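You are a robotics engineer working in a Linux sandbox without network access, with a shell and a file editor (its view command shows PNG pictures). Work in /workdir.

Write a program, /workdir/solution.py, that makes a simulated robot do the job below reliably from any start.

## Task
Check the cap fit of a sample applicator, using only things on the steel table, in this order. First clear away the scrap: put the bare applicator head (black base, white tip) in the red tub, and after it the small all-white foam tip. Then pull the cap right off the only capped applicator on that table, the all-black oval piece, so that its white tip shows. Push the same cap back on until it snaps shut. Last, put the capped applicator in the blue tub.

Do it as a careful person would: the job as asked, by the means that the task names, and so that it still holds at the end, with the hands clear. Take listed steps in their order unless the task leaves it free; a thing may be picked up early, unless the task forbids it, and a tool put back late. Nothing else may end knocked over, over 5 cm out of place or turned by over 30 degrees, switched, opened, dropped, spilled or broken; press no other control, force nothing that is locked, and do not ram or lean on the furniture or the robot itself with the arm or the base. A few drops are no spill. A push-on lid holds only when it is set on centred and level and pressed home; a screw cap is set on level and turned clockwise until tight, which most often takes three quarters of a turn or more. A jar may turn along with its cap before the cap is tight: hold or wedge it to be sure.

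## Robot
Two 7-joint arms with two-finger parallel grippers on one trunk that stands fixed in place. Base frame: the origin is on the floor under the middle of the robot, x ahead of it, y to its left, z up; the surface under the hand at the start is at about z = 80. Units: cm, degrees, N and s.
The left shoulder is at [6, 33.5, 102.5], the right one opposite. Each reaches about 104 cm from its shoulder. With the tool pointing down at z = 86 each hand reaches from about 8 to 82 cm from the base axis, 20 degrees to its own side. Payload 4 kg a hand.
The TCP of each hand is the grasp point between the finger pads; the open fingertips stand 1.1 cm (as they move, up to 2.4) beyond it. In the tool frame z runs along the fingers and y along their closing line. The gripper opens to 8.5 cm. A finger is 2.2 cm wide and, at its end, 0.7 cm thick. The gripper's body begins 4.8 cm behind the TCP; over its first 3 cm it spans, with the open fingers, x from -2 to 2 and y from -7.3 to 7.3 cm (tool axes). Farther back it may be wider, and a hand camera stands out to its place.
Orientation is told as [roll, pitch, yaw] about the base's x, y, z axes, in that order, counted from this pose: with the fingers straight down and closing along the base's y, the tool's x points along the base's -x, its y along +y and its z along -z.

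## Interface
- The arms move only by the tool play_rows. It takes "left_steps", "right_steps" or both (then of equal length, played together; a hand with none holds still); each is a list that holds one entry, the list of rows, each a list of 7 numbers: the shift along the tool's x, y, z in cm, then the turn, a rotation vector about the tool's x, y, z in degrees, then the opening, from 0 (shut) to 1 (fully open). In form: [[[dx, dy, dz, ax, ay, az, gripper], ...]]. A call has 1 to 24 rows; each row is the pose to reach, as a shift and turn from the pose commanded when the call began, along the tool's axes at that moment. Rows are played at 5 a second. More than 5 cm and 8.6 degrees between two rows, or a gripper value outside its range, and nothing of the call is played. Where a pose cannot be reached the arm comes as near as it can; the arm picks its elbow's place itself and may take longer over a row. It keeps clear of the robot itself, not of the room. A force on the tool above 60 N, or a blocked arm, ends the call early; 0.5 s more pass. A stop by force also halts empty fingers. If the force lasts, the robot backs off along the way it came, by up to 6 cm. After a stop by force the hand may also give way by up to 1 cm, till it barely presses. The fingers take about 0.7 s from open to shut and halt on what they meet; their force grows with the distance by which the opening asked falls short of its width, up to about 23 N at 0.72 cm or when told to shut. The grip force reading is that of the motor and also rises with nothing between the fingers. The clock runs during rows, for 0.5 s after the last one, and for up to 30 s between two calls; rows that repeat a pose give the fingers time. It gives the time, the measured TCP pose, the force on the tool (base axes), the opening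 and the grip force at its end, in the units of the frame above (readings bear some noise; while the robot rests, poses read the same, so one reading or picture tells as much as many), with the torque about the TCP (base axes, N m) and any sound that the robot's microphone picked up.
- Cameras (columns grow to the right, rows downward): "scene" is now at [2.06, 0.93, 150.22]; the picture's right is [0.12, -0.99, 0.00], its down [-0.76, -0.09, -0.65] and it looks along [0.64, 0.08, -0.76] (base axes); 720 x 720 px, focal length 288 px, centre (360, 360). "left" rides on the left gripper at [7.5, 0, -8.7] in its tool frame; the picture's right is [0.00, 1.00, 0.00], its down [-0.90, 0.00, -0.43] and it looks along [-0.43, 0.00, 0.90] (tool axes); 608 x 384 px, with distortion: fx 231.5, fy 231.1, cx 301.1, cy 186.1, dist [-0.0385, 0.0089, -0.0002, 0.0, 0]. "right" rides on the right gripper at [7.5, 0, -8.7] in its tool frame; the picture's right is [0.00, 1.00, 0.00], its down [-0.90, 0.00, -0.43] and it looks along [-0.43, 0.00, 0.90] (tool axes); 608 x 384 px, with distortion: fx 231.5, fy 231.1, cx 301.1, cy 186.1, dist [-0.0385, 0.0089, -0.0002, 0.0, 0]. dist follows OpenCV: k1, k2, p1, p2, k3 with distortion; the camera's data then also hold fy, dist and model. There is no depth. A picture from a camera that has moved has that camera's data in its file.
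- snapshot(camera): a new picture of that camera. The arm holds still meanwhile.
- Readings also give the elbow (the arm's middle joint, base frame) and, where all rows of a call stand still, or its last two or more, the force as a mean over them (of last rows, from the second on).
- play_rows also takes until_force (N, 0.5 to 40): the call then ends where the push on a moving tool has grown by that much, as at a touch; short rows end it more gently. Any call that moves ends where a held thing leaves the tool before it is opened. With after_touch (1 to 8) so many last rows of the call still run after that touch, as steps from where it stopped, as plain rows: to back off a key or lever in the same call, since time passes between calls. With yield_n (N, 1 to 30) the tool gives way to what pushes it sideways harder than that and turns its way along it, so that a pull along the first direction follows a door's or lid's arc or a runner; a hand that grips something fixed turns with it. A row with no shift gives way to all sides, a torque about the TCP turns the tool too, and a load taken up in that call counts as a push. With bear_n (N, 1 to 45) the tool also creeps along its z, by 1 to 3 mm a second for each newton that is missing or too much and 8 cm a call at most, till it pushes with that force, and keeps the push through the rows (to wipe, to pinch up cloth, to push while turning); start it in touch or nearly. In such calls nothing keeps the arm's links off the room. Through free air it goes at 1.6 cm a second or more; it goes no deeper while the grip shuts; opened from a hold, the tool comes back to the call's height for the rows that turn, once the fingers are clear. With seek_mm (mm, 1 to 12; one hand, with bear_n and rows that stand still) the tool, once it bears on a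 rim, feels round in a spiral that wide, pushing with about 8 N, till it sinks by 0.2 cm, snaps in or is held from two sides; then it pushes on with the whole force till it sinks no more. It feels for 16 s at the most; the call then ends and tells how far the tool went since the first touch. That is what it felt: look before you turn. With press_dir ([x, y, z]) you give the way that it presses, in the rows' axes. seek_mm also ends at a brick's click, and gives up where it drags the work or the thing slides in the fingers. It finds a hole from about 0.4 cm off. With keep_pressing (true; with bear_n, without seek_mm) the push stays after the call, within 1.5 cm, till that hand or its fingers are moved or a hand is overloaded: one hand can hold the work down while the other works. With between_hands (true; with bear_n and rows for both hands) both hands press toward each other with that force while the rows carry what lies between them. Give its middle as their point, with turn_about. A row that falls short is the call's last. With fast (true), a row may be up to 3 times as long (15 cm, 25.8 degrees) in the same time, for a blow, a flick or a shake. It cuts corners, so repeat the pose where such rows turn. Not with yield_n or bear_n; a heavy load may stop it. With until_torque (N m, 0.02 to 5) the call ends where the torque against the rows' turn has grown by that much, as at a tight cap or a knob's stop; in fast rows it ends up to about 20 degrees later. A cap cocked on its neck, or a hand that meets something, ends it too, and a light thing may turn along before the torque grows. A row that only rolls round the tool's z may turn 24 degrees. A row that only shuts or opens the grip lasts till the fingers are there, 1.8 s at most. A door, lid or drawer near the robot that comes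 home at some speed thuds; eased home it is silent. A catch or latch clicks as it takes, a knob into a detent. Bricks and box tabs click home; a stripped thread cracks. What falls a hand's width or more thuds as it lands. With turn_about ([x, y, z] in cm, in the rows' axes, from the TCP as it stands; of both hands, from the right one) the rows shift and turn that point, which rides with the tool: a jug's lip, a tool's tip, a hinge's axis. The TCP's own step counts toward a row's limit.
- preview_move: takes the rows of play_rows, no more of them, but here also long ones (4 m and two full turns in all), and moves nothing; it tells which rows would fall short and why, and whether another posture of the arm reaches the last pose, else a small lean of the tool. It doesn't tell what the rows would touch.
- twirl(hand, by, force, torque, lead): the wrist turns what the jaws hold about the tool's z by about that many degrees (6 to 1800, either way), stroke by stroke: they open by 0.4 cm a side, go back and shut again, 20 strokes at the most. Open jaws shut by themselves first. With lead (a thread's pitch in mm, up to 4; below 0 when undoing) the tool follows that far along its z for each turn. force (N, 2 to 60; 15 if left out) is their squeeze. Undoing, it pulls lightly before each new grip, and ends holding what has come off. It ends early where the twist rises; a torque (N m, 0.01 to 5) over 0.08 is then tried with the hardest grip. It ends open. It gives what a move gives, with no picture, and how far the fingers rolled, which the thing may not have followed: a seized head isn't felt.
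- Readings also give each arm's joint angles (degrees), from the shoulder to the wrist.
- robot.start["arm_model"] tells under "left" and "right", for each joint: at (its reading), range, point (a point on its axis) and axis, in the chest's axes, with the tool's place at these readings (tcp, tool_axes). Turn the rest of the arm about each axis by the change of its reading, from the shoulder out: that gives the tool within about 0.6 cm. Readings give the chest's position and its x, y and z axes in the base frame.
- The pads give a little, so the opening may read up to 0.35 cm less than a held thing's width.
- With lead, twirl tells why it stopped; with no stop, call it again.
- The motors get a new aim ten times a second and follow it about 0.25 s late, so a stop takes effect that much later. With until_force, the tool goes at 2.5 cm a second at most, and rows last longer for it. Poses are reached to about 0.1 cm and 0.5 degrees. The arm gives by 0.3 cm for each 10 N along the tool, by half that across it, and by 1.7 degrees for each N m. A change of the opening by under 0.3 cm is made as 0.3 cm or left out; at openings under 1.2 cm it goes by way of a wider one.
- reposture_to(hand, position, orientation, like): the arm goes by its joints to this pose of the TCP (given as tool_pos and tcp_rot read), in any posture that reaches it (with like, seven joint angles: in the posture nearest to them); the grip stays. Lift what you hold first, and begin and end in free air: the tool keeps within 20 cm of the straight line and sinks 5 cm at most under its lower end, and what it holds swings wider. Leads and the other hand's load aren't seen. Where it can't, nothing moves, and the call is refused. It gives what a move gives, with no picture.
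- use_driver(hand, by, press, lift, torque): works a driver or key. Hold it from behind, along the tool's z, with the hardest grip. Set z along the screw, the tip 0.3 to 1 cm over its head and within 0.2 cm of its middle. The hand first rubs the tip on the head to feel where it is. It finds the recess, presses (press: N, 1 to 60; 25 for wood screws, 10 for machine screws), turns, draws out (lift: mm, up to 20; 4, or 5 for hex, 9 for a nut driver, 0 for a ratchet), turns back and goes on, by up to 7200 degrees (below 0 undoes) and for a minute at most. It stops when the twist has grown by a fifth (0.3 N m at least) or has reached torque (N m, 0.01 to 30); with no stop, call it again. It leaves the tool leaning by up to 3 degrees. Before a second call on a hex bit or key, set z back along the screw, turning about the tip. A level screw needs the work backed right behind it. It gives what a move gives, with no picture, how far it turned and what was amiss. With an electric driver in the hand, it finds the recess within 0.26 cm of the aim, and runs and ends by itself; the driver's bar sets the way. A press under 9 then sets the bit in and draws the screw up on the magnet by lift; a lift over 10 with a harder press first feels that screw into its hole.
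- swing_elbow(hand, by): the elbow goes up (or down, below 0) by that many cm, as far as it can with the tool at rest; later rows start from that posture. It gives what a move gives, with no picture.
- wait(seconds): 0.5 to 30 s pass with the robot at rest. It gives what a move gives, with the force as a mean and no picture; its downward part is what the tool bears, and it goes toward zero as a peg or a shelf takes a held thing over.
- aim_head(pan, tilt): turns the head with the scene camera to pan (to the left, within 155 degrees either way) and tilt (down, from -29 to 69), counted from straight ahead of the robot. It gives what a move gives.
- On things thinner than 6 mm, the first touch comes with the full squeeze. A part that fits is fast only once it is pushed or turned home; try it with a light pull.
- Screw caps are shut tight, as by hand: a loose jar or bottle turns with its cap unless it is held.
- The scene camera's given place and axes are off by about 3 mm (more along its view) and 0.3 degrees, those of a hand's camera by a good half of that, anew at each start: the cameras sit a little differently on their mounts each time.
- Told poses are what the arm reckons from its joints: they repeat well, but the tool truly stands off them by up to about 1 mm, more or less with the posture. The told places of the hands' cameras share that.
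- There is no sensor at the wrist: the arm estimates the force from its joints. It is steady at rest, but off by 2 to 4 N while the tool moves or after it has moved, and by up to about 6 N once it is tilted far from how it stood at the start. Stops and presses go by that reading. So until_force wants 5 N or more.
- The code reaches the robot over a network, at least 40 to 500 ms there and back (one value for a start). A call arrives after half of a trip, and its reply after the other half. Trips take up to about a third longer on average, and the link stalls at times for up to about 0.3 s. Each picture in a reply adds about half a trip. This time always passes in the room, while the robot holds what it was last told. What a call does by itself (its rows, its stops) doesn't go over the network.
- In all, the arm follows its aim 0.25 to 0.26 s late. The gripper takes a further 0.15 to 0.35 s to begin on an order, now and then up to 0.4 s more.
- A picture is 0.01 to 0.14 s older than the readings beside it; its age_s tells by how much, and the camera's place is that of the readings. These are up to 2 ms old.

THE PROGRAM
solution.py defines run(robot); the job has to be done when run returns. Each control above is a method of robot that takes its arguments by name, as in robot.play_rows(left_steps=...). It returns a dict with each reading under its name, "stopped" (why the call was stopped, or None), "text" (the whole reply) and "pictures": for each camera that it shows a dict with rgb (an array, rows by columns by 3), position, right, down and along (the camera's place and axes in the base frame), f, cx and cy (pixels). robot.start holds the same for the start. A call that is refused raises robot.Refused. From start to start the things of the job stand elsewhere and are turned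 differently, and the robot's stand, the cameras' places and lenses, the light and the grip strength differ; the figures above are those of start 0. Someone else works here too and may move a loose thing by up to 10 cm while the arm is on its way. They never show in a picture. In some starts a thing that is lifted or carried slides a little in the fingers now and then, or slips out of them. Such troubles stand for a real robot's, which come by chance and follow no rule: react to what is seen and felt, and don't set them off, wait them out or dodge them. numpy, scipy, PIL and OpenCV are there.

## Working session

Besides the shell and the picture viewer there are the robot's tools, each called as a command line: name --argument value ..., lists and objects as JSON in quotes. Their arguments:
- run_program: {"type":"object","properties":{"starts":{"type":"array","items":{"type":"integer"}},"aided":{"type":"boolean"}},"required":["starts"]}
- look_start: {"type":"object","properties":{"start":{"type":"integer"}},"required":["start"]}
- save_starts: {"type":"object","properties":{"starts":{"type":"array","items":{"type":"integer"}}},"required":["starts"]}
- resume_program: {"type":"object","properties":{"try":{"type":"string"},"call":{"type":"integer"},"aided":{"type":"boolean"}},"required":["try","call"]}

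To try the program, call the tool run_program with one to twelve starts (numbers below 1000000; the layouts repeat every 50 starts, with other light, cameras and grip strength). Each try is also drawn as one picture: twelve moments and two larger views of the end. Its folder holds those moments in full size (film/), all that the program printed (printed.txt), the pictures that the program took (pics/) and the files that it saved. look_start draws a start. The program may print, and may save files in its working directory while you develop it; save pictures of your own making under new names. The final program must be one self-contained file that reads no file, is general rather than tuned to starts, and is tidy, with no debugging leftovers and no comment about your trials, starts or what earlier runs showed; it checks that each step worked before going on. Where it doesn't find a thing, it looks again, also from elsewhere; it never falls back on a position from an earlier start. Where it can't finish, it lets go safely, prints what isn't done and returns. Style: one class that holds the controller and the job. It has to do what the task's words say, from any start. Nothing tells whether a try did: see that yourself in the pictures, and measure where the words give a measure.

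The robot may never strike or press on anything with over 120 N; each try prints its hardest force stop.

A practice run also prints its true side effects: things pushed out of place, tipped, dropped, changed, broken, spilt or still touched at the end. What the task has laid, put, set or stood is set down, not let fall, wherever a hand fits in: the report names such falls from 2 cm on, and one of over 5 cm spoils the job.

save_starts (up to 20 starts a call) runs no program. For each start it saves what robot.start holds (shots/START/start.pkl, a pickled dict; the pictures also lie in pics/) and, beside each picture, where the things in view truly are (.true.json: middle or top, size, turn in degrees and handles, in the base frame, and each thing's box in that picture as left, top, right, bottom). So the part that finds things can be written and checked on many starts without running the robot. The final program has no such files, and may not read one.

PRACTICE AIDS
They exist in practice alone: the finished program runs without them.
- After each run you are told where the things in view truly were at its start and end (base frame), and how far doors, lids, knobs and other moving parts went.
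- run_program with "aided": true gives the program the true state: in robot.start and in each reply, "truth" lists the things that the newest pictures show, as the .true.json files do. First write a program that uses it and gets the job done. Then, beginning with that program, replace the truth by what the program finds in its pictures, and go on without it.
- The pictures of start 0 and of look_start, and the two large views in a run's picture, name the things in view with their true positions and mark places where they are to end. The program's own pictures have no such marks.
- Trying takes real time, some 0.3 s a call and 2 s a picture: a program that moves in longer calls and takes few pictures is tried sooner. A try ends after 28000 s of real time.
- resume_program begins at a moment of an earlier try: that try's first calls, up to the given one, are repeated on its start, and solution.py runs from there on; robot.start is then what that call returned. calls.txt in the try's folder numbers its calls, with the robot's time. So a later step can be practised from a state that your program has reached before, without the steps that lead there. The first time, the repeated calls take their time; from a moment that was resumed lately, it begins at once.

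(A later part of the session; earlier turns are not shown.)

View /workdir/view/a.png

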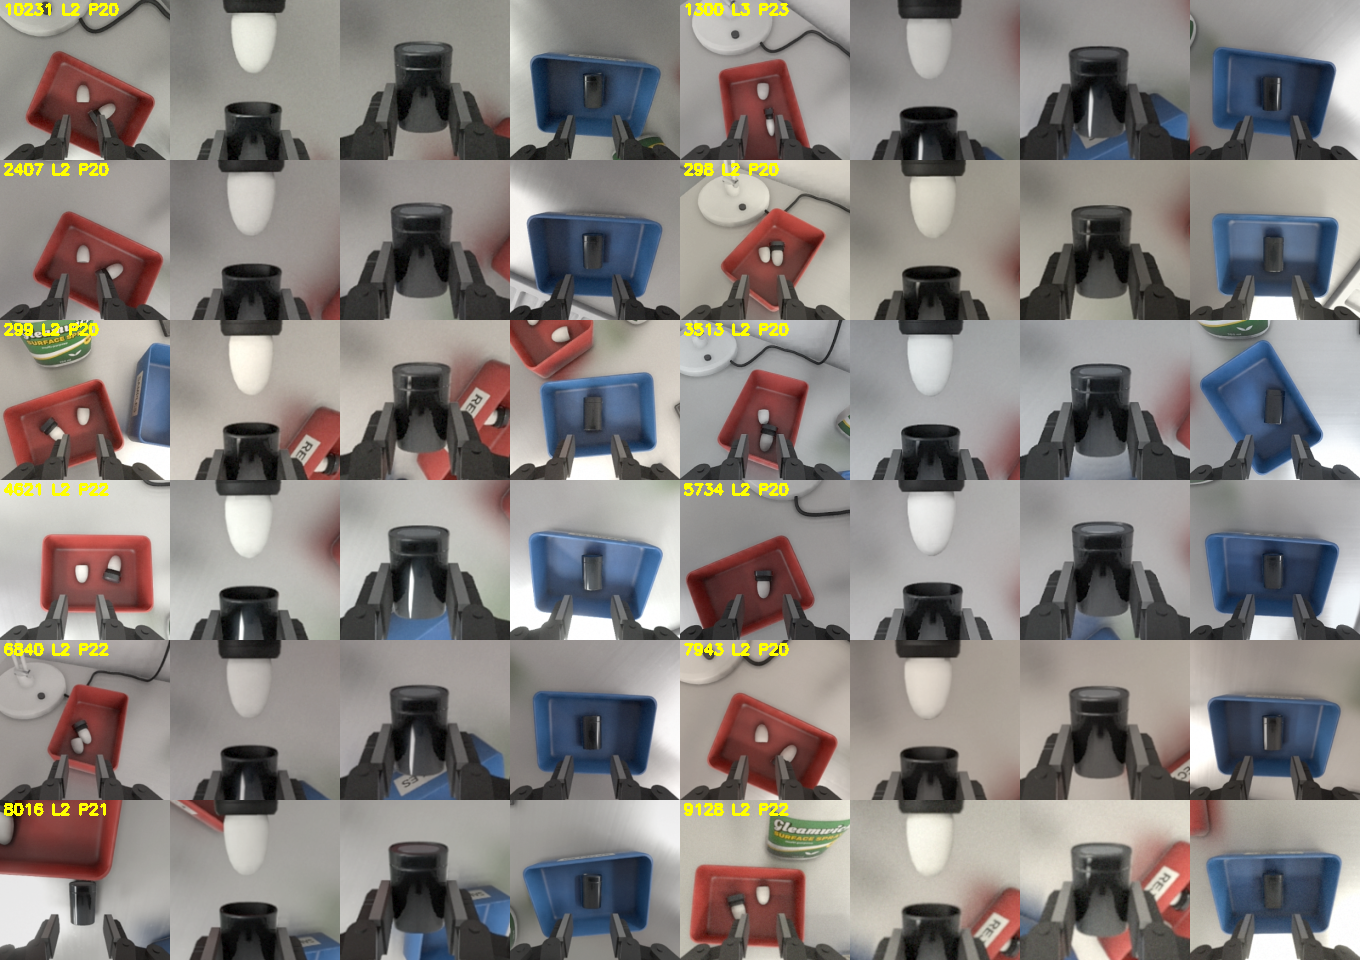

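View /workdir/view/b.png

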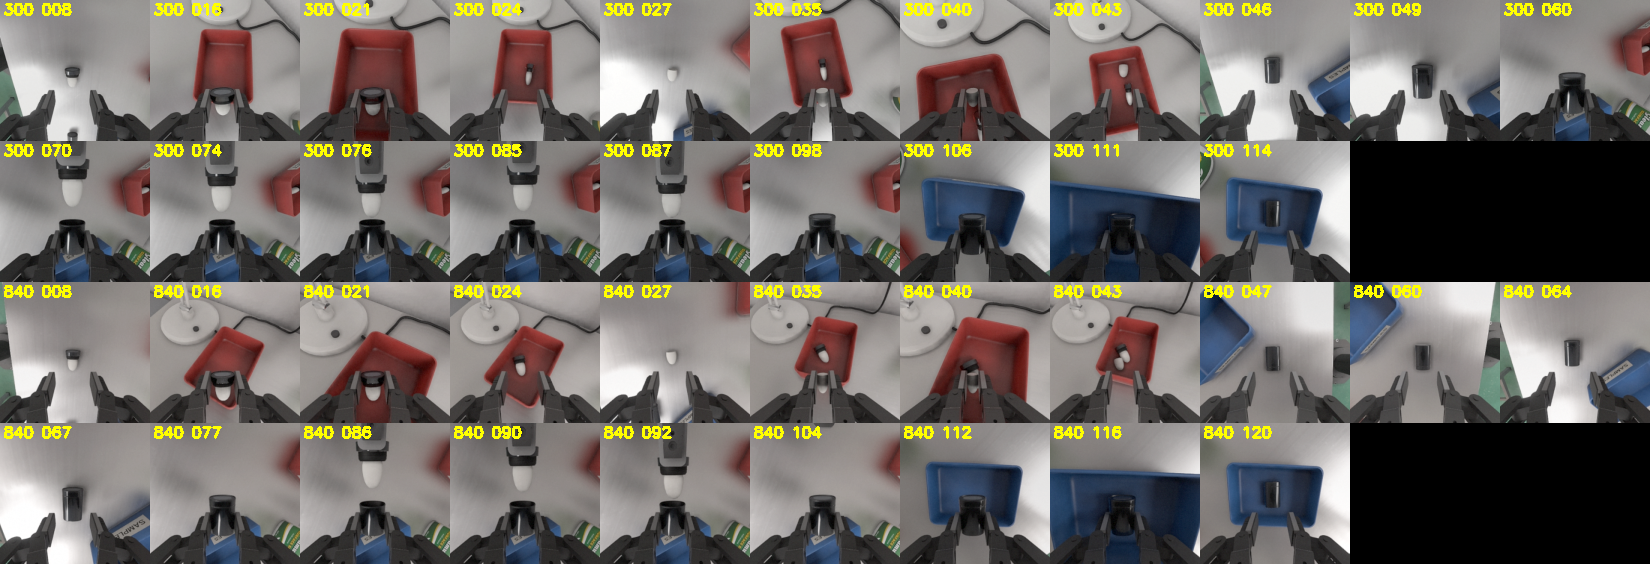

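```bash
cd /workdir && cmp solution.py dev/core.py && echo same && cat runs/02[5-9]*/printed.txt | wc -c && ls -d runs/02[5-9]* | wc -l && for d in runs/02[5-9]*; do n=$(ls $d/pics/*left.png | grep -vc /000); [ $n -ne 2 ] && echo $d $n; done; grep -c "^class " solution.py
```

```text
same
0
60
runs/027_start284 3
runs/029_start1300 3
1
```

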